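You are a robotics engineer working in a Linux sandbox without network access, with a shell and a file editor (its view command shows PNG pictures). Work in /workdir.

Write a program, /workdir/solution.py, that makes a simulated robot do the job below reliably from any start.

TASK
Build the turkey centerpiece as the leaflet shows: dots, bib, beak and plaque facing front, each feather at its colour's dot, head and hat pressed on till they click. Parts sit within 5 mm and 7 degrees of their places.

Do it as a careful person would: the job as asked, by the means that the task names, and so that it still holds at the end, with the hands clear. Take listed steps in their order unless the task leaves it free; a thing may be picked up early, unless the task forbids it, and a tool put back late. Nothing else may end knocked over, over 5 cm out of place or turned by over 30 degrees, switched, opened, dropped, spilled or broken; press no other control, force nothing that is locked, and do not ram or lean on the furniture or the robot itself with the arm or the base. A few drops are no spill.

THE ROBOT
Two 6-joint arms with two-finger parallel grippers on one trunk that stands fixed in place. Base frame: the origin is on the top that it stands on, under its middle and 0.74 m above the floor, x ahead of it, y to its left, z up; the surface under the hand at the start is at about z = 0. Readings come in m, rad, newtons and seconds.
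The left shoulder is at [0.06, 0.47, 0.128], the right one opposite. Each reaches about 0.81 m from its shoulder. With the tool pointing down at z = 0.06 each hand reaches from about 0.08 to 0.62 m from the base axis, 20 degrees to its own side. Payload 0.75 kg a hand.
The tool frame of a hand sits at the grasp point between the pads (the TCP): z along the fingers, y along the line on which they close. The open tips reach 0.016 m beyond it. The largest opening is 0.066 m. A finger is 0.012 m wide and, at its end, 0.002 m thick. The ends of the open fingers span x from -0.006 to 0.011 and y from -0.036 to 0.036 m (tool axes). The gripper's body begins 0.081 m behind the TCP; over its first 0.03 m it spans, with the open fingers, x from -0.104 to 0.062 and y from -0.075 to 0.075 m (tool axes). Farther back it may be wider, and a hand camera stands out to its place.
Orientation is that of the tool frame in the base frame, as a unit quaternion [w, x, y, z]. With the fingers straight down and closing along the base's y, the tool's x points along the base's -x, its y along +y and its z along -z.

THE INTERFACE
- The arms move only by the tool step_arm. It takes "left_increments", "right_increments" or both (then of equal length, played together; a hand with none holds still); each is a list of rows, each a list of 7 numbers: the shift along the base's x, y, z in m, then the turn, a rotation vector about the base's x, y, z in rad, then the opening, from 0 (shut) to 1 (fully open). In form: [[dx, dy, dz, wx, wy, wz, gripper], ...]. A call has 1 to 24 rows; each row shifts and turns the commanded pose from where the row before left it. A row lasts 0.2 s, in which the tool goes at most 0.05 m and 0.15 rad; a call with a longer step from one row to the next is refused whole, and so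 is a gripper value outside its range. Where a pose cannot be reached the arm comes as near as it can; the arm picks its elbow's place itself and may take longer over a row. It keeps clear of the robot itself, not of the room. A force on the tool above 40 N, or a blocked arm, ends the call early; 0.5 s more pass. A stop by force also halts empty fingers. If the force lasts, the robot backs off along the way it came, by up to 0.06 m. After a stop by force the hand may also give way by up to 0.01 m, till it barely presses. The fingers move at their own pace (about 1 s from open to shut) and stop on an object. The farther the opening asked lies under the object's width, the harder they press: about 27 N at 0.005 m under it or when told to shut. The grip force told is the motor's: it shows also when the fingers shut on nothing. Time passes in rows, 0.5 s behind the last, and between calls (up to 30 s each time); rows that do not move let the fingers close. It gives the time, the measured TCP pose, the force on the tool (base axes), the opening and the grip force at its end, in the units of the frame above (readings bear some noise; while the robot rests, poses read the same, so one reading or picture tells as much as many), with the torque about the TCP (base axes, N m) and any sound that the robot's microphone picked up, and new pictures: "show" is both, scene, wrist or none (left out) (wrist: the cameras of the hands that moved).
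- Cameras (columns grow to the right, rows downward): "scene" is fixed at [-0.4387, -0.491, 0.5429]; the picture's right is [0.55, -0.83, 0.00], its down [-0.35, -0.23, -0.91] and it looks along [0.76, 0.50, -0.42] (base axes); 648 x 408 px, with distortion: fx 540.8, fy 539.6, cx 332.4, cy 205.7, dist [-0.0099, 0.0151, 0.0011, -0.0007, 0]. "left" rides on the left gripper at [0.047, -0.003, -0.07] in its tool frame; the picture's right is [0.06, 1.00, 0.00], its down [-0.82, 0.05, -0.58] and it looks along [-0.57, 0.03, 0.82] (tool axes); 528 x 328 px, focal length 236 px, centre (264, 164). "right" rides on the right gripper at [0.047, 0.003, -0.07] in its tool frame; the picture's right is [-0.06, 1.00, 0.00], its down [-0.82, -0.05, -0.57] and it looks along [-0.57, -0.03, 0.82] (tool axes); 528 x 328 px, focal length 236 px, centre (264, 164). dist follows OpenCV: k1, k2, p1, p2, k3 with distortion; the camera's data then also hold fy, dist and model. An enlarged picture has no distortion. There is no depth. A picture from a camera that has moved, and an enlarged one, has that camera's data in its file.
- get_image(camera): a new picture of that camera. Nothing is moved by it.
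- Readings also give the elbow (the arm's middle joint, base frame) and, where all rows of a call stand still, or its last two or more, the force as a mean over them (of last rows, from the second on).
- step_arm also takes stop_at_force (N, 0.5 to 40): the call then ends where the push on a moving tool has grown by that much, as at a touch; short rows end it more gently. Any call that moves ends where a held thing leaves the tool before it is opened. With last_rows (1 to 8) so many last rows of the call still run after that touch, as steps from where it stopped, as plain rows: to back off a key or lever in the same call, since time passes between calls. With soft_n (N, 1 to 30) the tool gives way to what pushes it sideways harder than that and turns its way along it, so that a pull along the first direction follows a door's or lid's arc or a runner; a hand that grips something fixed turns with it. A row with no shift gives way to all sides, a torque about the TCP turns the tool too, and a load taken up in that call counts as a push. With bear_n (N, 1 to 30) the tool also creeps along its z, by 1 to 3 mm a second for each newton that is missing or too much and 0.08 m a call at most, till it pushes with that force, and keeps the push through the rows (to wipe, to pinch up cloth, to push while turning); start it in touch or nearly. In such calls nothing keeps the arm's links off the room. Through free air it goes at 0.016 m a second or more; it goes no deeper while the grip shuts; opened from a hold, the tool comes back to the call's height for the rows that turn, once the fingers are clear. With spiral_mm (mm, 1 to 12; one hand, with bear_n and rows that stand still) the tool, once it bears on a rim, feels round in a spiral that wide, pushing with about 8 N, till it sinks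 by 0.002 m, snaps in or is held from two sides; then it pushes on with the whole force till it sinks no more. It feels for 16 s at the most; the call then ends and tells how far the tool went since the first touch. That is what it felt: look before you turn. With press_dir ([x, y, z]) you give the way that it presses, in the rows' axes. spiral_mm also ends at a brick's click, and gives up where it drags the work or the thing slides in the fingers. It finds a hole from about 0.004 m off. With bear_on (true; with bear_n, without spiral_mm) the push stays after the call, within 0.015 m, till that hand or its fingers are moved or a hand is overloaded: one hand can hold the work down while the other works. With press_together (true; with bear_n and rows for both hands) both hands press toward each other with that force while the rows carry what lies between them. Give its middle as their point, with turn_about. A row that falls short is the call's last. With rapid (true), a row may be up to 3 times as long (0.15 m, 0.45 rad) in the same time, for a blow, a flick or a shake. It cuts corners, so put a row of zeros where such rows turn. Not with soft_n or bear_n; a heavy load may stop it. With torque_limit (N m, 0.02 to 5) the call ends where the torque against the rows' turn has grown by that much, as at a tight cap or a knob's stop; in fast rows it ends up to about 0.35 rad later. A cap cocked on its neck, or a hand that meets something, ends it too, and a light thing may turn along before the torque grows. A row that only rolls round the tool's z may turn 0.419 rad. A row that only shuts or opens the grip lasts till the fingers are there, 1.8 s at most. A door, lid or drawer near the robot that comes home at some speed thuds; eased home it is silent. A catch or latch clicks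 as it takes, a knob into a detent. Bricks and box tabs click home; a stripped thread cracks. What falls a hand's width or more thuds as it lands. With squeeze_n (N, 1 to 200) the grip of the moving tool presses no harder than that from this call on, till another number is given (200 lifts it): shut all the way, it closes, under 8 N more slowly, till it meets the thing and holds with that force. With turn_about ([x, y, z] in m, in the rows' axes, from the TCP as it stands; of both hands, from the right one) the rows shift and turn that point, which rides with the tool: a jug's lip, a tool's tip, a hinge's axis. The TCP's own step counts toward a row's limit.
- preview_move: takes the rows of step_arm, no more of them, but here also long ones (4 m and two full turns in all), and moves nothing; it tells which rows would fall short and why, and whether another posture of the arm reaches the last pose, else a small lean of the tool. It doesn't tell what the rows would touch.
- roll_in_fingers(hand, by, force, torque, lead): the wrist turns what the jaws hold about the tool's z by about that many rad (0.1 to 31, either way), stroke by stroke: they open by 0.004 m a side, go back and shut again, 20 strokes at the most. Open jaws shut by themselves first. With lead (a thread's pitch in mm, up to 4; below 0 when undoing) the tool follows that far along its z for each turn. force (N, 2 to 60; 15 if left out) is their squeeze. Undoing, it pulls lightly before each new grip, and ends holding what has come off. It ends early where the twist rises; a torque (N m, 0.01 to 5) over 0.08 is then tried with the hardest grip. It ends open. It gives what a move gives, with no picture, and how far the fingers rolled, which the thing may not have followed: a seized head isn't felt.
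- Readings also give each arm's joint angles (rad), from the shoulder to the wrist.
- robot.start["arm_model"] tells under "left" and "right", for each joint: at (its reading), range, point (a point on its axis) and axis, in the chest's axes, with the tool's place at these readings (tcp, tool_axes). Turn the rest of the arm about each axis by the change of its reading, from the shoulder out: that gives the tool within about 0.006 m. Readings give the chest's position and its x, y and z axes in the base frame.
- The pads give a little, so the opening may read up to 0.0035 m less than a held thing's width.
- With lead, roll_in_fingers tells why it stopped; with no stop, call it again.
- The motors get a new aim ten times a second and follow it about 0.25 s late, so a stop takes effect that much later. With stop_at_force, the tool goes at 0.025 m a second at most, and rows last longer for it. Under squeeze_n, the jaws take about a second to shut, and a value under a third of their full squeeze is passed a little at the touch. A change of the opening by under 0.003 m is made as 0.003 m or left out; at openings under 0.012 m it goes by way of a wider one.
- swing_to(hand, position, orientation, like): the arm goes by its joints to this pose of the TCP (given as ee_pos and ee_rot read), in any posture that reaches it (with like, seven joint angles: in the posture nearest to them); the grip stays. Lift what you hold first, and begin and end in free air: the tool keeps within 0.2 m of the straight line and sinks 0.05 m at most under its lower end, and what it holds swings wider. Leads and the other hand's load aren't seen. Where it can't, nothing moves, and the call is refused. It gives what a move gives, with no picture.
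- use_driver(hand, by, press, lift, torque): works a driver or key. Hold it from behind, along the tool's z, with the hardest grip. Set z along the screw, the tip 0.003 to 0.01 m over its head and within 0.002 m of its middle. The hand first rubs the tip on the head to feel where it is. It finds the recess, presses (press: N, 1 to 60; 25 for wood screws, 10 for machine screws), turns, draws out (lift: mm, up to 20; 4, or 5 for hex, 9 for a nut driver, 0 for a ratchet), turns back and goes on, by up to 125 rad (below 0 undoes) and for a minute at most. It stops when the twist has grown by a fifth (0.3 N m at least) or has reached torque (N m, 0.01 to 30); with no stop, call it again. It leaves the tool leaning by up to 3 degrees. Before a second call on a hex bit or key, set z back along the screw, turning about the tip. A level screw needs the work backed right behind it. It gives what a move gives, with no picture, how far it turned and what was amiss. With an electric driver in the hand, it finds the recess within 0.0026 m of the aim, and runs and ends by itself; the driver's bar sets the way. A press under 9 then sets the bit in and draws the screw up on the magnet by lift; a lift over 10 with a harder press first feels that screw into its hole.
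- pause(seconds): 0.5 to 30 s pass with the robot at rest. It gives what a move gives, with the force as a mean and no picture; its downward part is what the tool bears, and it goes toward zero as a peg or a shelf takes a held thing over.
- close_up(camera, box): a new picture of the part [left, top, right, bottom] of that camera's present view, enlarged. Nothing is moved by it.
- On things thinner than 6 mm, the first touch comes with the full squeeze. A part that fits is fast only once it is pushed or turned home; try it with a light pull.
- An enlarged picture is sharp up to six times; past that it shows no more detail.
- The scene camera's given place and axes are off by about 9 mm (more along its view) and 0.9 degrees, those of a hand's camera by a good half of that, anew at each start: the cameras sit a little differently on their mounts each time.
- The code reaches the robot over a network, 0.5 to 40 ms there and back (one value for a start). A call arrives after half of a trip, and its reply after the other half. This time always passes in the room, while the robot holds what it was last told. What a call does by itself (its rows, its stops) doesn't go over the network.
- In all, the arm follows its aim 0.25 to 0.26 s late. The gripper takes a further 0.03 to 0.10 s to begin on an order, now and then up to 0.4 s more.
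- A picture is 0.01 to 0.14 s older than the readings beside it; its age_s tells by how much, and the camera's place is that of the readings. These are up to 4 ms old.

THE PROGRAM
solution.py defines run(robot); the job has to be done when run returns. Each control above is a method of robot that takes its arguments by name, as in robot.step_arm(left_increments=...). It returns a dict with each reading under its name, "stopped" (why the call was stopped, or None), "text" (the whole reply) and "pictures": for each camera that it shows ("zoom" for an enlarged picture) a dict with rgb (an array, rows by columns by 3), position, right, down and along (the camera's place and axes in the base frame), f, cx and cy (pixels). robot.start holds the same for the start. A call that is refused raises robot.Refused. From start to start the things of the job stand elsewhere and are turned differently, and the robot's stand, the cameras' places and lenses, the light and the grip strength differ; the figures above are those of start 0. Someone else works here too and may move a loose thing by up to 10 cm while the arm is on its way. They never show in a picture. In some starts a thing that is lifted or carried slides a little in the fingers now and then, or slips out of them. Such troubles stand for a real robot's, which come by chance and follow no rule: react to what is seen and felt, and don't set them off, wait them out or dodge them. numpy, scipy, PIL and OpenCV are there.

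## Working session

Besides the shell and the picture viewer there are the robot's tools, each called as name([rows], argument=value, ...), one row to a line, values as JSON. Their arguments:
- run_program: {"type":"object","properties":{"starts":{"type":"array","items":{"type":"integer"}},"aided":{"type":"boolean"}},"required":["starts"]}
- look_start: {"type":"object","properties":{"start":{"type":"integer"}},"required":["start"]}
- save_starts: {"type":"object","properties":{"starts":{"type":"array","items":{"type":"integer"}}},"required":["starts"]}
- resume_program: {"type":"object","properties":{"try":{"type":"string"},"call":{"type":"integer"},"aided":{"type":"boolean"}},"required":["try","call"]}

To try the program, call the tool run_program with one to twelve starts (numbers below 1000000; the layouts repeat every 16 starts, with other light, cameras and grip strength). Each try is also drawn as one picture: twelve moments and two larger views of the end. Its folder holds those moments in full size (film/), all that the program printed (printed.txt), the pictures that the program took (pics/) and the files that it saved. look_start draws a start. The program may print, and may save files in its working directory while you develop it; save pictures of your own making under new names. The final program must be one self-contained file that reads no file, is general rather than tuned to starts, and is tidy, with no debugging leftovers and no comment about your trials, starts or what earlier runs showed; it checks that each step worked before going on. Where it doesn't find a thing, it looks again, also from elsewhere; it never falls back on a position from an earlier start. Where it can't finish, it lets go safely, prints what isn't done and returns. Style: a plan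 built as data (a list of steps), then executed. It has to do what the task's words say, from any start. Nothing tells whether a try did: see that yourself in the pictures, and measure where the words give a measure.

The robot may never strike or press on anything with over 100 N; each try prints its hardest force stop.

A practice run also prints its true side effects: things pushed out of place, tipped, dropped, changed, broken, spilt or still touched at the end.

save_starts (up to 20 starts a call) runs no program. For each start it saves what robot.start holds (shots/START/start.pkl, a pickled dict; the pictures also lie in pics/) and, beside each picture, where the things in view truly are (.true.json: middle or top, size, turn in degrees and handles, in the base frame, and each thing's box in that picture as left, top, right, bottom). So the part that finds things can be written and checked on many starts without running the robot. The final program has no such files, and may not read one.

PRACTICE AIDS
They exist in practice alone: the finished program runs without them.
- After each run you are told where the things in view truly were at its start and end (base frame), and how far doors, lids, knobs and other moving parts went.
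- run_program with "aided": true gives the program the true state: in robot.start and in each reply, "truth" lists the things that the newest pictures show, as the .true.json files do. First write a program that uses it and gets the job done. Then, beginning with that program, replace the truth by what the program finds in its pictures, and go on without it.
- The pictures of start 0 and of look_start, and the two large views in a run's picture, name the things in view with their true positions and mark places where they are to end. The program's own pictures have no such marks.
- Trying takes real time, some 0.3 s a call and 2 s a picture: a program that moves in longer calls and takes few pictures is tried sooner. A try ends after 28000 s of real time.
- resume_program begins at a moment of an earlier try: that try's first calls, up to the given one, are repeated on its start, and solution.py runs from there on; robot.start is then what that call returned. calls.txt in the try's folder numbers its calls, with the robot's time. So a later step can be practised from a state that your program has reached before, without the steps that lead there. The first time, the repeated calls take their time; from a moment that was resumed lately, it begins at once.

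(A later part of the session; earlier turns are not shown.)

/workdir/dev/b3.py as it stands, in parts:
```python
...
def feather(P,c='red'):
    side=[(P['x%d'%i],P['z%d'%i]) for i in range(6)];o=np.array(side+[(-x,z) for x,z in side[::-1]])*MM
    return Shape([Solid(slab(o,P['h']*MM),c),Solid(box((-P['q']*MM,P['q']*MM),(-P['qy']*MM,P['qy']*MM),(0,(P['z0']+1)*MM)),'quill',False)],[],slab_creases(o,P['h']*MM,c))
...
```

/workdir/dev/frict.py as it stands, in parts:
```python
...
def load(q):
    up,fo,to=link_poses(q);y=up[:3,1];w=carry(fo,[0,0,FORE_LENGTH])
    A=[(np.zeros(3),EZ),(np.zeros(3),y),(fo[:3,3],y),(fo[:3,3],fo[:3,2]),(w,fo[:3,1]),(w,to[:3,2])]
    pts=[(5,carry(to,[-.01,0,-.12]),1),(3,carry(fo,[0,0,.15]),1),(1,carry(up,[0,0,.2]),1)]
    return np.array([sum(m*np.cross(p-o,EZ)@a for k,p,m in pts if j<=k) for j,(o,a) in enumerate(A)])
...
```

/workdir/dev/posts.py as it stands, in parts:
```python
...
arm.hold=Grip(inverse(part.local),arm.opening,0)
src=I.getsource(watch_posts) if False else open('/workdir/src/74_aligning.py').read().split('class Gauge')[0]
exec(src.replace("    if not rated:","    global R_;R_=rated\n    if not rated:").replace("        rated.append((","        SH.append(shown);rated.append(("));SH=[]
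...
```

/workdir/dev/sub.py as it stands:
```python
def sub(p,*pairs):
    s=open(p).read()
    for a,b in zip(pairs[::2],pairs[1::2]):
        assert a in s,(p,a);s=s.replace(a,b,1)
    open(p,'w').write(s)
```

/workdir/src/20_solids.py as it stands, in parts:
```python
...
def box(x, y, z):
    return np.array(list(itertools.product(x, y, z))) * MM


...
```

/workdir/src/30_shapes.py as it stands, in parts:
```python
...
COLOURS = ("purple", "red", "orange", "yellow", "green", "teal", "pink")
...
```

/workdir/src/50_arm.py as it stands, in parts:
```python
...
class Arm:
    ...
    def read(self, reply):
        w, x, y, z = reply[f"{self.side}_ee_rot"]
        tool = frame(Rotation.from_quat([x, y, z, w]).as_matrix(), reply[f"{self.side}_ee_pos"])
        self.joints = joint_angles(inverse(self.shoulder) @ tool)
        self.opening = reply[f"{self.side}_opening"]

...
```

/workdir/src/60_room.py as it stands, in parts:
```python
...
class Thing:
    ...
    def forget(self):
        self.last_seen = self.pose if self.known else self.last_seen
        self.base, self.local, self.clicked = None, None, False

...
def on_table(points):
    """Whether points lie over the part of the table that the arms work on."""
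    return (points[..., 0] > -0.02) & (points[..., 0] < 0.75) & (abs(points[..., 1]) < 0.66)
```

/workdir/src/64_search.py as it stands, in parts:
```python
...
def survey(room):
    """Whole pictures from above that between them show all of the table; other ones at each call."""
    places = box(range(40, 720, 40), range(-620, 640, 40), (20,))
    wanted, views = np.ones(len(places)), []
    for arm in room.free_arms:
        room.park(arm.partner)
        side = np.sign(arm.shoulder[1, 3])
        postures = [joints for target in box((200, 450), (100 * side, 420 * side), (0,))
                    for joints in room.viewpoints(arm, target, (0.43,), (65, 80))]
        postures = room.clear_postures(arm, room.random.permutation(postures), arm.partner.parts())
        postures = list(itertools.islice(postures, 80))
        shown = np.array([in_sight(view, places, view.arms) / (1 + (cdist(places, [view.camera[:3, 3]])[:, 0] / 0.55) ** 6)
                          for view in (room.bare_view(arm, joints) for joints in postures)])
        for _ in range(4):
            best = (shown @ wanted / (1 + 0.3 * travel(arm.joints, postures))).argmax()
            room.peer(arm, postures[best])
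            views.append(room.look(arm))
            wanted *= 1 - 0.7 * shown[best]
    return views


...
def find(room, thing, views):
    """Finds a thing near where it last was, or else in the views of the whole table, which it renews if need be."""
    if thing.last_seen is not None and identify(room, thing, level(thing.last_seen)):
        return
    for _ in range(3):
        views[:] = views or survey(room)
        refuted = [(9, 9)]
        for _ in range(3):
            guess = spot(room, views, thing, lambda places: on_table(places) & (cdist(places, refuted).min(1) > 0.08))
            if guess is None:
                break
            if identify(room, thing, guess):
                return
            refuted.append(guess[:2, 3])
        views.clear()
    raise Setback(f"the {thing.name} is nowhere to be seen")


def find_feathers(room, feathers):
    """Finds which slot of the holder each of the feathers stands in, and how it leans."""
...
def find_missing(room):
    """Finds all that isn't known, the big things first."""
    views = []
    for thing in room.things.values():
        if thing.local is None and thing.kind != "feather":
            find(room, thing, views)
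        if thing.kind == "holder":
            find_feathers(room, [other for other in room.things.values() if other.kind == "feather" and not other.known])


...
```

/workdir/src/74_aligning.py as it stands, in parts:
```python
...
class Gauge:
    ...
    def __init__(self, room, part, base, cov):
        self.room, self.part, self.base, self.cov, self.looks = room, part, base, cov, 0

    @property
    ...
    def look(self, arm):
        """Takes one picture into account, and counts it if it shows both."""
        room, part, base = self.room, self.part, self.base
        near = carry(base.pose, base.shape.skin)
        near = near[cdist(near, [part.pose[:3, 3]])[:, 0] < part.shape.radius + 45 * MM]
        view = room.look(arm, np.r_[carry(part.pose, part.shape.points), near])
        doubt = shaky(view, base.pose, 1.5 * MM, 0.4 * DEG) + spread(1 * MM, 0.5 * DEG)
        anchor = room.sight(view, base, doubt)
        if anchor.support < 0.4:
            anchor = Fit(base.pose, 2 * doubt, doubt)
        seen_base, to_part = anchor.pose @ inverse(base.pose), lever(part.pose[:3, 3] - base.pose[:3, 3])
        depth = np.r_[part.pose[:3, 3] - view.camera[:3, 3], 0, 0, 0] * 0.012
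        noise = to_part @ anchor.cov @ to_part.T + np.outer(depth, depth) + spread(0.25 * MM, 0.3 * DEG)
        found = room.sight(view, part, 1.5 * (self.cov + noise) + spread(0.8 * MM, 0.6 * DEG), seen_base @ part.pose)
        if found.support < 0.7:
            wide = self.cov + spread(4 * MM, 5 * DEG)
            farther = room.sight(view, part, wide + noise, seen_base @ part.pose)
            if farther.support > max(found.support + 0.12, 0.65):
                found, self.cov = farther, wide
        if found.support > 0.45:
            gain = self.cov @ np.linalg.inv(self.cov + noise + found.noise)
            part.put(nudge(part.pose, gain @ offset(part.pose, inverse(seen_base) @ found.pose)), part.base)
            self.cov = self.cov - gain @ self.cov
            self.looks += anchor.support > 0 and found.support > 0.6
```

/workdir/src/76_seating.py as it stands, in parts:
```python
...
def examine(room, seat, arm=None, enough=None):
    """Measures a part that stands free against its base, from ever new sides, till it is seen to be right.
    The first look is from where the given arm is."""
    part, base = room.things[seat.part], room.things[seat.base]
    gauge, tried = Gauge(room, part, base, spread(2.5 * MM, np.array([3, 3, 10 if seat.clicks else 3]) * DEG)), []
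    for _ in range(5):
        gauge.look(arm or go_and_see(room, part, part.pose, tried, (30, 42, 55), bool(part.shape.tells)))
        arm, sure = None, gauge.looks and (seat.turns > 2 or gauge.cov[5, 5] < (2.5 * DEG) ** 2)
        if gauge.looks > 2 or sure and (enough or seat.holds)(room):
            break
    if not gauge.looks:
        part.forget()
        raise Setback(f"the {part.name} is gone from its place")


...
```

```bash
cd /workdir && cat dev/tt.py | head -20; python3 - <<'EOF'
import pickle,numpy as np
np.set_printoptions(precision=3,suppress=True,linewidth=200)
log,T=pickle.load(open('runs/023_start7/log.pkl','rb'))
for i in range(168,182):
    n,a,r=log[i]
    t=[t for t in (r.get('truth') or []) if t['name']=='tail fan']
    rows=a.get('right_increments')
    print(i+1,n,None if rows is None else (len(rows),np.array(rows)[:,:3].sum(0)),r.get('t'),np.array(r.get('right_ee_pos',[])),r.get('right_opening'),r.get('right_grasp_force'),r.get('heard'),r.get('stopped'),[(x['centre'],x['yaw'],x['tilt']) for x in t])
EOF
```

```text
# tt.py RUN a b names : truth of things through calls a..b
import pickle,sys
log=pickle.load(open('runs/%s/log.pkl'%sys.argv[1],'rb'))[0];names=sys.argv[4].split(',');last=None
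for i,(n,a,r) in enumerate(log,1):
    if int(sys.argv[2])<=i<=int(sys.argv[3]):
        s=' | '.join('%s %s y%s t%s'%(k,[round(1000*x) for x in t['centre']],t['yaw'],t['tilt']) for k in names for t in r.get('truth') or [] if k in t['name'])
        if s!=last or r.get('heard') or r.get('stopped'): print(i,n[:5],*[k[0] for k in a if 'incr' in k],s,r.get('heard') or '',r.get('stopped') or '')
        last=s
169 step_arm (7, array([ 0.007, -0.009, -0.021])) 376.2 [ 0.486 -0.276  0.066] 0.035 0.1 None None [([0.485, -0.281, 0.041], -57.0, 0)]
170 step_arm (4, array([-0.001, -0.   ,  0.   ])) 377.5 [ 0.484 -0.278  0.067] 0.035 0.0 None None [([0.485, -0.281, 0.041], -57.0, 0)]
171 step_arm (3, array([0., 0., 0.])) 379.0 [ 0.485 -0.278  0.067] 0.0181 28.1 None None [([0.484, -0.281, 0.041], -57.0, 1)]
172 step_arm (7, array([-0.   , -0.001,  0.03 ])) 380.9 [ 0.484 -0.277  0.094] 0.018 27.9 None None [([0.483, -0.281, 0.068], -58.0, 0)]
173 step_arm (24, array([-0.042,  0.215,  0.377])) 383.7 [ 0.521 -0.222  0.205] 0.0 22.1 None stopped in row 6 (right hand): the held thing left the tool; the commanded pose is now the measured one [([0.518, -0.243, 0.041], -56.0, 0)]
174 swing_to None 384.4 [ 0.521 -0.222  0.205] 0.0 21.4 None None [([0.518, -0.243, 0.041], -56.0, 0)]
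175 swing_to None 385.2 [ 0.52  -0.223  0.205] 0.0 22.0 None None [([0.518, -0.243, 0.041], -56.0, 0)]
176 step_arm (24, array([-0.173, -0.322,  0.122])) 390.7 [ 0.351 -0.543  0.338] 0.0 22.0 None None [([0.518, -0.243, 0.041], -56.0, 0)]
177 step_arm (2, array([0.002, 0.   , 0.001])) 391.6 [ 0.35  -0.542  0.337] 0.0 21.6 None None [([0.518, -0.243, 0.041], -56.0, 0)]
178 step_arm (18, array([ 0.071,  0.245, -0.154])) 396.0 [ 0.418 -0.303  0.18 ] 0.0 21.4 None None [([0.518, -0.243, 0.041], -56.0, 0)]
179 step_arm (3, array([0., 0., 0.])) 397.9 [ 0.419 -0.303  0.18 ] 0.066 0.1 None None [([0.518, -0.243, 0.041], -56.0, 0)]
180 get_image None None [] None None None None [([0.518, -0.243, 0.041], -56.0, 0)]
181 close_up None None [] None None None None [([0.518, -0.243, 0.041], -56.0, 0)]
182 step_arm (3, array([0., 0., 0.])) 399.8 [ 0.419 -0.302  0.18 ] 0.035 0.0 None None [([0.518, -0.243, 0.041], -56.0, 0)]
```

```bash
cd /workdir && cat dev/show.py; python3 dev/show.py 023_start6 625 629
```

```text
# show.py RUN calls [scale]: pictures with the prior (red) and fitted (green) edges
exec(open('/workdir/dev/core.py').read())
S=all_shapes();ims=[];lab=[]
for run,calls in zip(sys.argv[1::2],sys.argv[2::2]):
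  V={v.rec['call']:v for v in load_views(run if '/' in run else 'runs/'+run)}
  for c in calls.split(','):
    raw=c.endswith('r');v=V[int(c.rstrip('r'))];im=plain(v);im=np.clip(im*(140/max(np.percentile(im,80),60)),0,255).astype(np.uint8)
    for n,p,cov,fp,fc,sup,cnt in ([] if raw else v.rec['fits'][-3:]):
        oth=arm_parts(v.rec)+[(S[m],P) for m,P in v.rec['things'].items() if m!=n]
        im=draw(v,[(S[n],fp)],oth,im)
    ims.append(im);lab.append('%s %s '%(c,v.rec['side'][0])+' '.join('%.2f'%f[5] for f in v.rec['fits'][-3:]))
sheet(ims,'/workdir/pics/a.png',cols=3,scale=1,labels=lab)
```

```bash
cd /workdir && python3 dev/show.py 023_start6 625,625r,629,632,634,634r
```

```text
(no output)
```

View /workdir/pics/a.png

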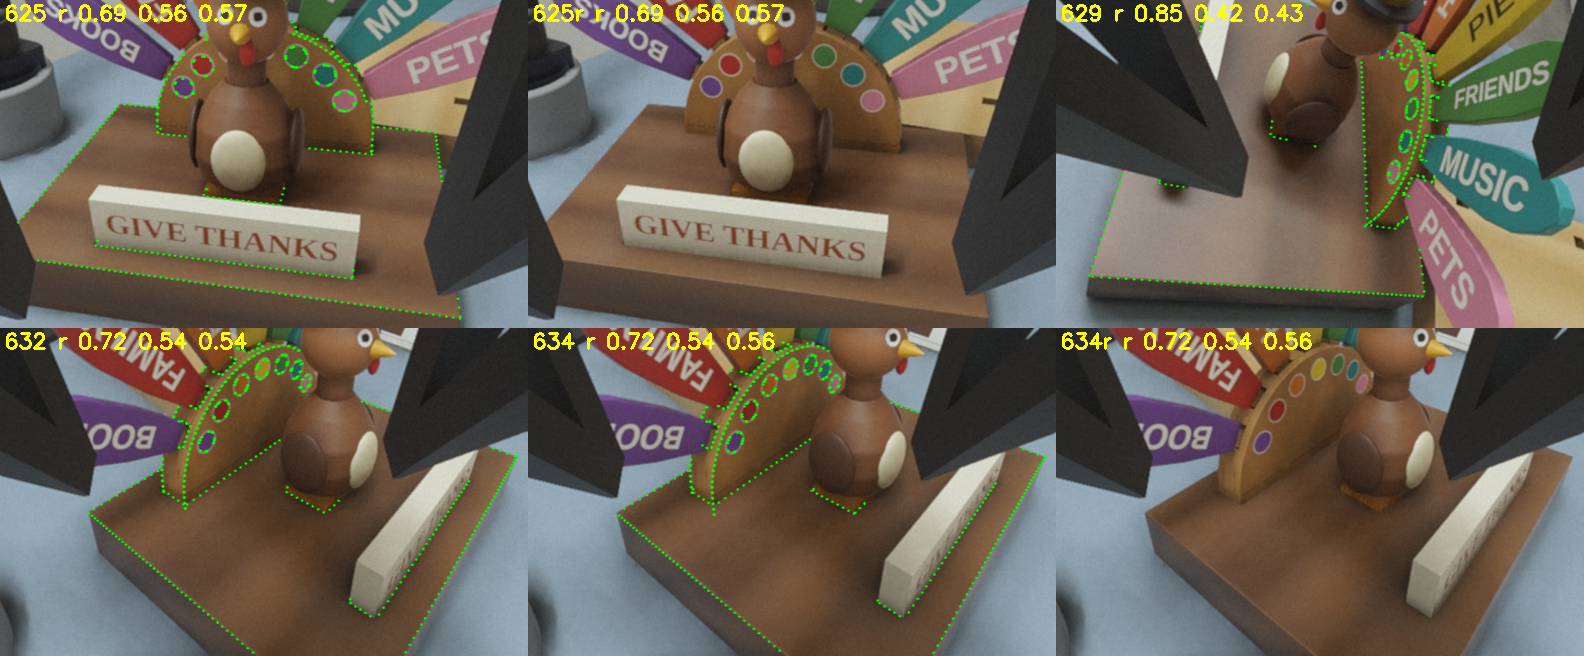

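```bash
cd /workdir && grep -n "" runs/023_start1/dev.txt | sed -n 1,14p | cut -c1-100; grep get_image runs/023_start1/calls.txt | head -30 | cut -c1-40 | tr '\n' ';'
```

```text
1:[0] == learn how the arms and cameras err t 0 cpu 0
2:[42]  identify plinth [0.35 0.16] True sup 1.00
3:[83] == find the kit t 193 cpu 8
4:[108]  identify leaflet [0.64 0.52] True sup 0.88
5:[111]  identify holder [0.29 0.39] True sup 0.77
6:[121]  identify fan [ 0.42 -0.23] True sup 0.81
7:[128]  identify body [ 0.67 -0.65] False sup 0.07
8:[136]  identify body [ 0.47 -0.1 ] True sup 0.84
9:[143]  identify plaque [ 0.68 -0.66] False sup 0.10
10:[150]  identify plaque [ 0.25 -0.65] False sup 0.34
11:[156]  identify plaque [ 0.6  -0.66] False sup 0.13
12:[186]  identify plaque [ 0.6  -0.65] False sup 0.12
13:[194]  identify plaque [ 0.68 -0.64] False sup 0.10
14:[201]  identify plaque [ 0.52 -0.66] False sup 0.34
7 10.5 s get_image;14 22.9 s get_image;21 34.9 s get_image;23 39.5 s get_image;25 44.2 s get_image;27 48.6 s get_image;31 58.2 s get_image;33 61.6 s get_image;35 65.0 s get_image;39 79.6 s get_image;41 83.9 s get_image;85 196.2 s get_image;88 202.3 s get_image;91 209.3 s get_image;93 212.5 s get_image;96 220.0 s get_image;98 222.9 s get_image;100 226.7 s get_image;103 232.8 s get_image;107 243.2 s get_image;110 249.1 s get_image;120 273.0 s get_image;124 280.8 s get_image;127 286.3 s get_image;131 298.4 s get_image;135 307.8 s get_image;138 314.0 s get_image;142 324.4 s get_image;145 330.9 s get_image;149 338.6 s get_image;
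```

```bash
cd /workdir && python3 dev/show.py 023_start1 85,88,91,93,96,98,100,103,138
```

```text
(no output)
```

View /workdir/pics/a.png

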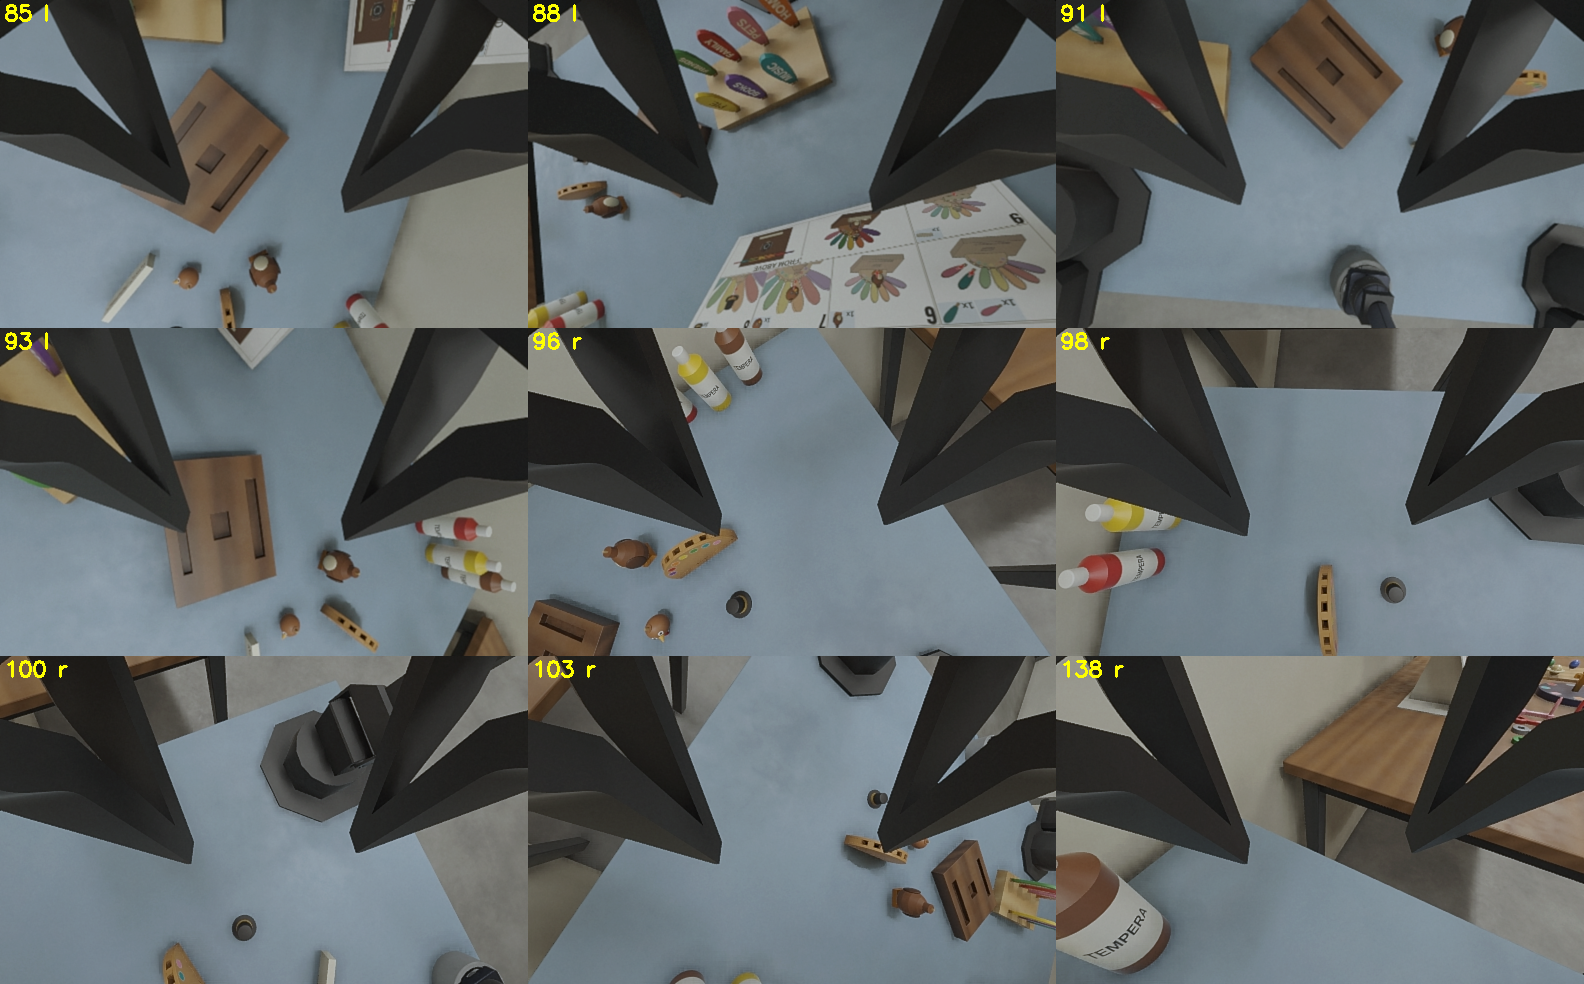

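```bash
cd /workdir && python3 - <<'EOF'
import json,glob,collections,numpy as np
R=collections.defaultdict(list)
for f in glob.glob('shots/*/pics/*.true.json'):
    for t in json.load(open(f))['things']: R[t['name'].split()[-1]].append(t['centre'][:2])
for k,v in R.items():
    v=np.array(v);print(k,len(v),v.min(0),v.max(0))
EOF
```

```text
plinth 48 [ 0.196 -0.168] [0.387 0.149]
fan 48 [ 0.359 -0.391] [ 0.559 -0.148]
feather 333 [0.149 0.119] [0.486 0.523]
body 45 [ 0.062 -0.478] [0.524 0.097]
plaque 48 [ 0.084 -0.366] [ 0.298 -0.115]
head 45 [ 0.207 -0.402] [ 0.416 -0.114]
hat 48 [ 0.165 -0.526] [ 0.455 -0.264]
holder 45 [0.23 0.21] [0.434 0.447]
leaflet 45 [0.537 0.199] [0.682 0.509]
bottle 24 [ 0.685 -0.59 ] [ 0.735 -0.35 ]
```

```bash
cd /workdir
cat > /tmp/e.py <<'EOF'
exec(open('/workdir/dev/sub.py').read())
sub('src/60_room.py','(points[..., 0] < 0.75) & (abs(points[..., 1]) < 0.66)','(points[..., 0] < 0.73) & (abs(points[..., 1]) < 0.58)')
sub('src/64_search.py',
'''    for _ in range(3):
        views[:] = views or survey(room)
        refuted = [(9, 9)]
        for _ in range(3):
''','''    refuted = [(9, 9)]
    for _ in range(2):
        views[:] = views or survey(room)
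        for _ in range(4):
''',
'''            find_feathers(room, [other for other in room.things.values() if other.kind == "feather" and not other.known])
''','''            feathers = [room.things[f"{colour} feather"] for colour in COLOURS]
            find_feathers(room, [feather for feather in feathers if feather.local is None])
''',
'places = box(range(40, 720, 40), range(-620, 640, 40), (20,))','places = box(range(40, 700, 40), range(-560, 580, 40), (20,))')
sub('src/74_aligning.py',
'''        self.room, self.part, self.base, self.cov, self.looks = room, part, base, cov, 0
''','''        self.room, self.part, self.base, self.cov = room, part, base, cov
        self.looks = self.glimpses = 0

    @property
    def seen(self):
        return self.looks > 0 or self.glimpses > 1
''',
'''            self.looks += anchor.support > 0 and found.support > 0.6
''','''            self.looks += anchor.support > 0 and found.support > 0.6
            self.glimpses += anchor.support > 0
''')
sub('src/76_seating.py','arm, sure = None, gauge.looks and (','arm, sure = None, gauge.seen and (','    if not gauge.looks:\n        part.forget()','    if not gauge.seen:\n        part.forget()')
EOF
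python3 /tmp/e.py; ./build.sh dev/hooks.py dev/full.py; python3 dev/fake.py 0 | tail -3
```

```text
The turkey is built.
BAD **fan 468.4/-120/0 **yel 342.4/39/0 **gre 239.5/39/-20 **ora 477.9/39/-20 **red 387.2/39/-40 **pur 474.7/39/-60 **tea 381.4/39/-40 **pin 301.9/39/-60 **bod 297.4/-124/0 **hea 344.2/-178/0 **hat 553.2/0/0 **pla 331.6/73/0
```

run_program(starts=[8,10,11,12,14,15], aided=true)

```text
start 8: the program ran to its end; ended at 1516 s after 685 calls; force stops 0; side effects: none; picture: runs/024_start8/film.png
truly, at the start (base frame, m): turkey plinth middle [0.262, 0.149, 0.016], turned 2.0 degrees; tail fan middle [0.365, -0.26, 0.041], turned -80.0 degrees; purple feather middle [0.396, 0.469, 0.066], turned -61.0 degrees; red feather middle [0.332, 0.398, 0.066], turned -61.0 degrees; orange feather middle [0.272, 0.507, 0.066], turned -61.0 degrees; yellow feather middle [0.425, 0.414, 0.066], turned -61.0 degrees; green feather middle [0.362, 0.344, 0.066], turned -61.0 degrees; teal feather middle [0.366, 0.523, 0.066], turned -61.0 degrees; pink feather middle [0.302, 0.452, 0.066], turned -61.0 degrees; turkey body middle [0.49, -0.011, 0.045], turned -4.0 degrees; thanks plaque middle [0.178, -0.153, 0.018], turned -54.0 degrees; turkey head middle [0.267, -0.194, 0.021], turned -114.0 degrees; pilgrim hat middle [0.165, -0.368, 0.014], turned -115.0 degrees; feather holder middle [0.356, 0.447, 0.013], turned -61.0 degrees; turkey leaflet middle [0.626, 0.44, 0.133], turned -78.0 degrees
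truly, at the end (base frame, m): turkey plinth middle [0.311, 0.045, 0.016], turned 31.0 degrees; tail fan middle [0.281, 0.093, 0.062], turned 31.0 degrees; purple feather middle [0.203, 0.047, 0.087], turned -149.0 degrees; red feather middle [0.223, 0.058, 0.115], turned -149.0 degrees; orange feather middle [0.249, 0.074, 0.133], turned -149.0 degrees; yellow feather middle [0.284, 0.094, 0.14], turned 31.0 degrees; green feather middle [0.314, 0.112, 0.133], turned 31.0 degrees; teal feather middle [0.34, 0.129, 0.115], turned 31.0 degrees; pink feather middle [0.359, 0.141, 0.087], turned 31.0 degrees; turkey body middle [0.312, 0.044, 0.066], turned 32.0 degrees; thanks plaque middle [0.342, -0.006, 0.039], turned 31.0 degrees; turkey head middle [0.314, 0.039, 0.126], turned 31.0 degrees; pilgrim hat middle [0.312, 0.044, 0.154], turned 61.0 degrees; feather holder middle [0.356, 0.447, 0.013], turned -61.0 degrees; turkey leaflet middle [0.626, 0.44, 0.133], turned -78.0 degrees
Setback at 'put the teal feather in at its dot': the teal feather is not where it was.
The turkey is built.
OK fan 1.2/0/0 yel 2.2/0/3 gre 2.1/0/3 ora 3.3/0/3 red 2.9/0/3 pur 3.3/0/3 tea 2.5/0/3 pin 2.7/0/3 bod 1.1/1/0 hea 0.6/0/0 hat 0.7/0/0 pla 0.4/0/0

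start 10: the program ran to its end; ended at 1489 s after 689 calls; force stops 0; side effects: none; picture: runs/024_start10/film.png
truly, at the start (base frame, m): turkey plinth middle [0.299, -0.017, 0.016], turned 54.0 degrees; tail fan middle [0.505, -0.274, 0.041], turned -109.0 degrees; purple feather middle [0.271, 0.317, 0.066], turned -64.0 degrees; red feather middle [0.203, 0.25, 0.066], turned -64.0 degrees; orange feather middle [0.149, 0.361, 0.066], turned -64.0 degrees; yellow feather middle [0.298, 0.261, 0.066], turned -64.0 degrees; green feather middle [0.231, 0.194, 0.066], turned -64.0 degrees; pink feather middle [0.176, 0.305, 0.066], turned -64.0 degrees; turkey body middle [0.078, -0.308, 0.045], turned 72.0 degrees; thanks plaque middle [0.298, -0.366, 0.018], turned -82.0 degrees; turkey head middle [0.372, -0.34, 0.021], turned -174.0 degrees; pilgrim hat middle [0.346, -0.526, 0.014], turned -58.0 degrees; feather holder middle [0.23, 0.297, 0.013], turned -64.0 degrees; turkey leaflet middle [0.567, 0.354, 0.133], turned -87.0 degrees
truly, at the end (base frame, m): turkey plinth middle [0.306, 0.053, 0.016], turned 31.0 degrees; tail fan middle [0.277, 0.101, 0.062], turned 31.0 degrees; purple feather middle [0.199, 0.055, 0.087], turned -149.0 degrees; red feather middle [0.218, 0.066, 0.115], turned -149.0 degrees; orange feather middle [0.245, 0.082, 0.133], turned 31.0 degrees; yellow feather middle [0.279, 0.102, 0.14], turned 31.0 degrees; green feather middle [0.309, 0.121, 0.133], turned 31.0 degrees; teal feather middle [0.335, 0.136, 0.115], turned 31.0 degrees; pink feather middle [0.354, 0.148, 0.087], turned -149.0 degrees; turkey body middle [0.307, 0.051, 0.066], turned 31.0 degrees; thanks plaque middle [0.337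, 0.001, 0.039], turned 31.0 degrees; turkey head middle [0.309, 0.047, 0.126], turned 31.0 degrees; pilgrim hat middle [0.307, 0.051, 0.154], turned -69.0 degrees; turkey leaflet middle [0.567, 0.354, 0.133], turned -87.0 degrees; feather holder middle [0.229, 0.299, 0.013], turned -64.0 degrees
The turkey is built.
OK fan 0.2/0/0 yel 2.2/0/3 gre 2.7/0/3 ora 2.3/0/3 red 2.9/0/3 pur 2.4/0/3 tea 1.8/0/3 pin 1.9/0/3 bod 0.5/0/0 hea 0.6/0/0 hat 0.3/0/0 pla 0.6/0/0

start 11: the program ran to its end; ended at 1499 s after 702 calls; force stops 0; side effects: none; picture: runs/024_start11/film.png
truly, at the start (base frame, m): turkey plinth middle [0.385, 0.011, 0.016], turned -77.0 degrees; tail fan middle [0.503, -0.245, 0.041], turned -59.0 degrees; purple feather middle [0.344, 0.302, 0.066], turned -72.0 degrees; red feather middle [0.269, 0.244, 0.066], turned -72.0 degrees; orange feather middle [0.23, 0.362, 0.066], turned -72.0 degrees; yellow feather middle [0.364, 0.243, 0.066], turned -72.0 degrees; green feather middle [0.288, 0.185, 0.066], turned -72.0 degrees; teal feather middle [0.325, 0.361, 0.066], turned -72.0 degrees; pink feather middle [0.249, 0.303, 0.066], turned -72.0 degrees; turkey body middle [0.302, -0.232, 0.045], turned 175.0 degrees; thanks plaque middle [0.175, -0.262, 0.018], turned -77.0 degrees; pilgrim hat middle [0.399, -0.365, 0.014], turned 63.0 degrees; feather holder middle [0.302, 0.288, 0.013], turned -72.0 degrees; turkey leaflet middle [0.659, 0.281, 0.133], turned -88.0 degrees
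truly, at the end (base frame, m): turkey plinth middle [0.277, 0.035, 0.016], turned 26.0 degrees; tail fan middle [0.252, 0.085, 0.062], turned 26.0 degrees; purple feather middle [0.17, 0.045, 0.087], turned -154.0 degrees; red feather middle [0.19, 0.055, 0.115], turned -154.0 degrees; orange feather middle [0.218, 0.069, 0.133], turned -154.0 degrees; yellow feather middle [0.254, 0.086, 0.14], turned 26.0 degrees; green feather middle [0.285, 0.102, 0.133], turned -154.0 degrees; teal feather middle [0.313, 0.116, 0.115], turned 26.0 degrees; pink feather middle [0.333, 0.126, 0.087], turned 26.0 degrees; turkey body middle [0.278, 0.033, 0.066], turned 26.0 degrees; thanks plaque middle [0.304, -0.019, 0.039], turned 26.0 degrees; turkey head middle [0.28, 0.029, 0.126], turned 26.0 degrees; pilgrim hat middle [0.278, 0.033, 0.154], turned -11.0 degrees; feather holder middle [0.301, 0.288, 0.013], turned -72.0 degrees
Setback at 'put the red feather in at its dot': the red feather is not where it was.
The turkey is built.
OK fan 0.6/0/0 yel 1.8/0/3 gre 1.7/0/3 ora 3.1/0/3 red 3.6/0/3 pur 3.3/0/3 tea 2.3/0/3 pin 2.3/0/3 bod 0.5/0/0 hea 0.3/0/0 hat 0.3/0/0 pla 0.7/0/0

start 12: the program ran to its end; ended at 1465 s after 666 calls; force stops 0; side effects: none; picture: runs/024_start12/film.png
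truly, at the start (base frame, m): turkey plinth middle [0.387, -0.028, 0.016], turned -103.0 degrees; tail fan middle [0.559, -0.243, 0.041], turned -93.0 degrees; purple feather middle [0.479, 0.301, 0.066], turned -83.0 degrees; red feather middle [0.393, 0.26, 0.066], turned -83.0 degrees; orange feather middle [0.379, 0.383, 0.066], turned -83.0 degrees; yellow feather middle [0.486, 0.239, 0.066], turned -83.0 degrees; green feather middle [0.4, 0.198, 0.066], turned -83.0 degrees; teal feather middle [0.472, 0.362, 0.066], turned -83.0 degrees; pink feather middle [0.386, 0.321, 0.066], turned -83.0 degrees; turkey body middle [0.246, -0.222, 0.045], turned -93.0 degrees; thanks plaque middle [0.147, -0.259, 0.018], turned -88.0 degrees; turkey head middle [0.389, -0.277, 0.021], turned -108.0 degrees; pilgrim hat middle [0.335, -0.494, 0.014], turned 51.0 degrees; feather holder middle [0.434, 0.296, 0.013], turned -83.0 degrees; turkey leaflet middle [0.668, 0.263, 0.133], turned -90.0 degrees
truly, at the end (base frame, m): turkey plinth middle [0.311, 0.05, 0.016], turned 29.0 degrees; tail fan middle [0.284, 0.099, 0.062], turned 29.0 degrees; purple feather middle [0.204, 0.056, 0.087], turned 29.0 degrees; red feather middle [0.225, 0.066, 0.115], turned -151.0 degrees; orange feather middle [0.251, 0.081, 0.133], turned 29.0 degrees; yellow feather middle [0.286, 0.1, 0.14], turned 29.0 degrees; green feather middle [0.317, 0.117, 0.133], turned 29.0 degrees; teal feather middle [0.344, 0.132, 0.115], turned 29.0 degrees; pink feather middle [0.363, 0.143, 0.087], turned 29.0 degrees; turkey body middle [0.313, 0.048, 0.066], turned 29.0 degrees; thanks plaque middle [0.34, -0.002, 0.039], turned 29.0 degrees; turkey head middle [0.315, 0.044, 0.126],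 turned 29.0 degrees; pilgrim hat middle [0.313, 0.048, 0.154], turned -54.0 degrees; feather holder middle [0.434, 0.296, 0.013], turned -83.0 degrees
The turkey is built.
OK fan 0.2/0/0 yel 2.4/0/3 gre 2.7/0/3 ora 2.4/0/3 red 1.7/0/3 pur 2.5/0/3 tea 2.8/0/3 pin 2.2/0/3 bod 1.0/0/0 hea 0.7/0/0 hat 1.1/0/0 pla 0.5/0/0

start 14: the program ran to its end; ended at 1498 s after 688 calls; force stops 0; side effects: none; picture: runs/024_start14/film.png
truly, at the start (base frame, m): turkey plinth middle [0.242, 0.034, 0.016], turned 35.0 degrees; tail fan middle [0.469, -0.286, 0.041], turned -80.0 degrees; purple feather middle [0.423, 0.352, 0.066], turned -82.0 degrees; red feather middle [0.338, 0.309, 0.066], turned -82.0 degrees; orange feather middle [0.321, 0.432, 0.066], turned -82.0 degrees; yellow feather middle [0.432, 0.291, 0.066], turned -82.0 degrees; green feather middle [0.347, 0.248, 0.066], turned -82.0 degrees; teal feather middle [0.414, 0.414, 0.066], turned -82.0 degrees; pink feather middle [0.33, 0.37, 0.066], turned -82.0 degrees; turkey body middle [0.465, 0.097, 0.045], turned 55.0 degrees; thanks plaque middle [0.253, -0.287, 0.018], turned -117.0 degrees; turkey head middle [0.347, -0.186, 0.021], turned -80.0 degrees; pilgrim hat middle [0.407, -0.357, 0.014], turned -84.0 degrees; feather holder middle [0.379, 0.346, 0.013], turned -82.0 degrees; turkey leaflet middle [0.682, 0.333, 0.133], turned -84.0 degrees
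truly, at the end (base frame, m): turkey plinth middle [0.307, 0.043, 0.016], turned 31.0 degrees; tail fan middle [0.278, 0.091, 0.062], turned 31.0 degrees; purple feather middle [0.2, 0.045, 0.087], turned -149.0 degrees; red feather middle [0.22, 0.056, 0.115], turned -149.0 degrees; orange feather middle [0.246, 0.072, 0.133], turned -149.0 degrees; yellow feather middle [0.28, 0.091, 0.14], turned 31.0 degrees; green feather middle [0.311, 0.11, 0.133], turned 31.0 degrees; teal feather middle [0.337, 0.125, 0.115], turned 31.0 degrees; pink feather middle [0.357, 0.137, 0.087], turned 31.0 degrees; turkey body middle [0.308, 0.041, 0.066], turned 30.0 degrees; thanks plaque middle [0.338, -0.008, 0.039], turned 31.0 degrees; turkey head middle [0.311, 0.037, 0.126], turned 29.0 degrees; pilgrim hat middle [0.308, 0.041, 0.154], turned 115.0 degrees; feather holder middle [0.379, 0.346, 0.013], turned -82.0 degrees
Setback at 'stand the body in the plinth': the body is not where it was.
The turkey is built.
OK fan 0.2/0/0 yel 1.9/0/3 gre 3.0/0/3 ora 2.3/0/3 red 2.1/0/3 pur 2.4/0/3 tea 2.4/0/3 pin 3.0/0/3 bod 0.5/-1/0 hea 0.5/-2/0 hat 0.3/0/0 pla 0.4/0/0

start 15: the program ran to its end; ended at 1400 s after 654 calls; force stops 0; side effects: none; picture: runs/024_start15/film.png
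truly, at the start (base frame, m): turkey plinth middle [0.323, -0.11, 0.016], turned 49.0 degrees; tail fan middle [0.359, -0.391, 0.041], turned -96.0 degrees; purple feather middle [0.373, 0.255, 0.066], turned -55.0 degrees; red feather middle [0.317, 0.178, 0.066], turned -55.0 degrees; orange feather middle [0.246, 0.279, 0.066], turned -55.0 degrees; yellow feather middle [0.409, 0.204, 0.066], turned -55.0 degrees; green feather middle [0.353, 0.127, 0.066], turned -55.0 degrees; teal feather middle [0.338, 0.306, 0.066], turned -55.0 degrees; pink feather middle [0.282, 0.229, 0.066], turned -55.0 degrees; turkey body middle [0.493, -0.372, 0.045], turned 27.0 degrees; thanks plaque middle [0.185, -0.322, 0.018], turned -105.0 degrees; turkey head middle [0.262, -0.4, 0.021], turned -70.0 degrees; pilgrim hat middle [0.302, -0.512, 0.014], turned 167.0 degrees; red tempera bottle middle [0.705, -0.41, 0.071], turned 0.0 degrees; yellow tempera bottle middle [0.685, -0.5, 0.071], turned 0.0 degrees; brown tempera bottle middle [0.705, -0.59, 0.071], turned 0.0 degrees
truly, at the end (base frame, m): turkey plinth middle [0.233, 0.01, 0.016], turned 21.0 degrees; tail fan middle [0.213, 0.062, 0.062], turned 21.0 degrees; purple feather middle [0.128, 0.03, 0.087], turned -159.0 degrees; red feather middle [0.149, 0.037, 0.115], turned 21.0 degrees; orange feather middle [0.178, 0.048, 0.133], turned -159.0 degrees; yellow feather middle [0.215, 0.063, 0.14], turned 21.0 degrees; green feather middle [0.248, 0.075, 0.133], turned 21.0 degrees; teal feather middle [0.276, 0.087, 0.115], turned 21.0 degrees; pink feather middle [0.297, 0.095, 0.087], turned 21.0 degrees; turkey body middle [0.234, 0.008, 0.066], turned 21.0 degrees; thanks plaque middle [0.255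, -0.045, 0.039], turned 21.0 degrees; turkey head middle [0.235, 0.004, 0.127], turned 21.0 degrees; pilgrim hat middle [0.233, 0.008, 0.155], turned -19.0 degrees; yellow tempera bottle middle [0.685, -0.5, 0.071], turned 0.0 degrees
The turkey is built.
OK fan 0.3/0/0 yel 2.2/0/3 gre 2.4/0/3 ora 2.8/0/3 red 3.0/0/3 pur 2.5/0/3 tea 2.0/0/3 pin 2.0/0/3 bod 0.6/0/0 hea 1.0/0/1 hat 1.3/0/1 pla 1.1/0/0
```

```bash
cd /workdir; cat > dev/clicks.py <<'EOF'
# clicks.py PREFIX: sounds and stops with the step they came in
import pickle,sys,glob,re
for run in sorted(sum((glob.glob('runs/%s*'%p) for p in sys.argv[1:]),[])):
    log=pickle.load(open(run+'/log.pkl','rb'))[0]
    steps=[(int(m[1]),m[2]) for m in re.finditer(r'\[(\d+)\] == (.*) t \d+',open(run+'/dev.txt').read())]
    out=[]
    for i,(n,a,r) in enumerate(log,1):
        if r.get('heard') or r.get('stopped'):
            job=[s for c,s in steps if c<i][-1]
            out.append('%d %s: %s%s'%(i,job[:18],str(r.get('heard') or '')[:25],str(r.get('stopped') or '')[30:70]))
    print(run[5:],' | '.join(out))
EOF
python3 dev/clicks.py 023 024; for s in 8 11 14; do grep -B4 -A3 "SETBACK" runs/024_start$s/dev.txt | cut -c1-130; echo; done; sed -n '/set the head/,/stand the plaque/p' runs/024_start15/dev.txt | cut -c1-150
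```

```text
023_start1 1058 press the head hom: snap | 1115 press the hat home: snap
023_start6 526 press the head hom: snap | 579 press the hat home: snap
023_start7 173 stand the fan in t:  the held thing left the tool; the comma | 575 press the head hom: snap | 614 set the hat on: snap
023_start9 547 press the head hom: snap | 607 press the hat home: snap
024_start10 568 press the head hom: snap | 624 press the hat home: snap
024_start11 577 press the head hom: snap | 638 press the hat home: snap
024_start12 546 press the head hom: snap | 584 set the hat on: snap
024_start14 571 press the head hom: snap | 625 press the hat home: snap
024_start15 535 press the head hom: snap | 592 press the hat home: snap
024_start8 558 press the head hom: snap | 599 set the hat on: snap
[378]    cmp r sup 0.55 0.97 [ 0.  -1.   0.9  1.   2.3  0.8] 
[378]  examine purple feather [ 0.  -1.   0.9  1.   2.3  0.8] purple [204, 49, 87] y-149.0 t63
[378] == put the teal feather in at its dot t 868 cpu 37
[383]    recheck sup 0.75 [-2.1  0.5 -0.   0.   1.6 -1.5]
[385] !! SETBACK in recheck : the teal feather is not where it was
[393]  identify holder [0.36 0.45] True sup 0.94
[399]    recheck sup 0.75 [-0.6  0.   0.1  0.1  1.2 -2.4]
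[401]    recheck sup 0.71 [ 4.  -0.3 -0.4 -0.2 -1.7  2.2]

[301]    plinth sup 0.90 [-0.7 -0.3 -0. ]
[302]    cmp r sup 0.61 0.86 [-1.  -0.   0.6  0.4  3.   0.4] 
[302]  examine orange feather [-1.  -0.   0.6  0.4  3.   0.4] orange [218, 69, 133] y-154.0 t23
[302] == put the red feather in at its dot t 645 cpu 32
[308] !! SETBACK in recheck : the red feather is not where it was
[316]  identify holder [0.31 0.28] True sup 0.87
[323]    recheck sup 0.82 [-0.8 -0.4  1.6 -0.3  0.3 -0.6]
[325]    recheck sup 0.87 [ 0.3 -0.9  0.2 -0.8 -0.2  0.3]

[432]    cmp r sup 0.45 0.92 [-0.4 -0.6  1.   1.1  1.8  2.4] 
[432]  examine pink feather [-0.4 -0.6  1.   1.1  1.8  2.4] pink [357, 139, 87] y31.0 t63
[432] == stand the body in the plinth t 959 cpu 39
[438]    recheck sup 0.78 [-0.9 -2.  -0.6  0.   0.2  0.4]
[440] !! SETBACK in recheck : the body is not where it was
[457]  identify body [0.47 0.1 ] True sup 0.85
[461]    recheck sup 0.79 [ 2.3 -2.3  0.7  0.  -0.2  1. ]
[463]    recheck sup 0.82 [-0.5 -0.3  0.3 -0.1 -0.   0. ]

[471] == set the head on t 1022 cpu 42
[477]    recheck sup 0.94 [ 0.2  0.6  1.  -0.   0.1 -0.7]
[479]    recheck sup 0.95 [ 0.   0.1  0.4  0.  -0.1  0.1]
[481]  took head right lean 0 op 35.6
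[489]    cmp l sup 0.79 0.88 [-1.1 -1.4  3.3  0.4  0.1  0. ] 
[493]    cmp l sup 0.64 0.90 [1.3 0.1 0.9 0.  0.3 0. ] 
[494]    cmp r sup 0.82 0.78 [-0.1  0.  -0.  -0.1 -0.1  0.5] 
[494]    lined True [ 1.  -0.5 25.3] head [237, 4, 151] y21.0 t0 body [234, 8, 66] y21.0 t0
[502]    cmp l sup 0.73 0.84 [ 0.9 -1.3  1.4 -4.6 -0.1 -0. ] 
[506]    cmp l sup 0.81 0.89 [-0.1  0.8  0.2 -0.5 -0.3  0. ] 
[507]    cmp r sup 0.85 0.76 [-0.4 -0.1 -0.3 -0.  -0.2 -0.2] 
[507]    lined True [ 0.2 -0.4  5.3] head [235, 5, 132] y20.0 t5 body [234, 8, 67] y21.0 t1
[507]  insert head IN [ 0.2 -0.4  5.3 -5.2 -0.6 -0.3] head [235, 5, 132] y20.0 t5
[511]    plinth sup 0.86 [-0.6 -0.4  0.2]
[512]    cmp l sup 0.78 0.93 [ 0.9 -0.1  0.4 -5.2 -0.5 -0.2] 
[517]    cmp r sup 0.64 0.87 [-0.8  0.  -0.6 -0.1 -0.3 -0.6] 
[517]  examine head [ 0.1 -0.1  5.1 -5.3 -0.8 -0.8] head [234, 6, 132] y21.0 t6
[517] == press the head home t 1125 cpu 46
[523]    recheck sup 0.92 [ 0.7  1.8  1.6 -0.2  0.1 -0.1]
[525]    recheck sup 0.97 [ 0.3 -0.1 -0.1  0.  -0.1  0. ]
[530]  took head left lean 0 op 3.6
[536]  bear True left [ 0.6 -0.9 -0.2]
[543]    cmp r sup 0.64 0.89 [ 0.  -1.1  0.5 -0.9 -0.2 -0.2] 
[543]  examine head [ 0.  -1.1  0.5 -0.9 -0.2 -0.2] head [235, 4, 127] y21.0 t1
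[543] == set the hat on t 1180 cpu 47
[547]    recheck sup 0.95 [ 0.7  0.3  1.1  0.   0.1 -1.8]
[549]    recheck sup 0.97 [ 0.3 -0.4  0.  -0.1 -0.2 -0.9]
[555]  took hat right lean 10 op 24.4
[563]    cmp l sup 0.91 0.87 [ 0.7 -1.1 -0.3  0.3 -1.1  1.8] 
[569]    cmp l sup 0.92 0.86 [ 0.5  0.4  0.4  0.5 -0.5  0.6] 
[570]    cmp r sup 0.00 0.64 0.62 [-0.   0.   0.   0.  -0.1 -0.1] UNCOUNTED
[570]    lined True [ 1.2  0.4 20.1] hat [234, 9, 174] y-17.0 t3 head [235, 4, 127] y21.0 t1
[576]  insert hat IN [-0.2  0.   1.6 -0.2  0.1  0.1] hat [233, 9, 156] y-19.0 t1
[580]    plinth sup 0.81 [0.4 0.  0.1]
[581]    cmp l sup 0.87 0.81 [ 0.1  0.2  0.1 -0.3 -0.8 -1. ] 
[581]  examine hat [ 0.1  0.2  1.7 -0.3 -0.8 -1. ] hat [233, 9, 156] y-19.0 t1
[581] == press the hat home t 1265 cpu 54
[587]    recheck sup 0.90 [-0.6  1.9  0.3  0.2  0.5 -0.5]
[589]    recheck sup 0.84 [-0.3  0.7 -0.   0.2  0.2 -1.8]
[593]  bear True left [-0.3 -0.2  3. ]
[598]    cmp l sup 0.83 0.79 [ 2.1 -1.7 -0.6 -0.6  0.7 -0.7] 
[598]  examine hat [ 0.2  0.3  1.4 -0.8  0.6 -4. ] hat [233, 9, 155] y-19.0 t1
[598] == stand the plaque in the plinth t 1301 cpu 55
```

```bash
cd /workdir && python3 dev/show.py 024_start8 383,385,401 024_start11 308,308r,323 024_start14 438,440,440r
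```

```text
(no output)
```

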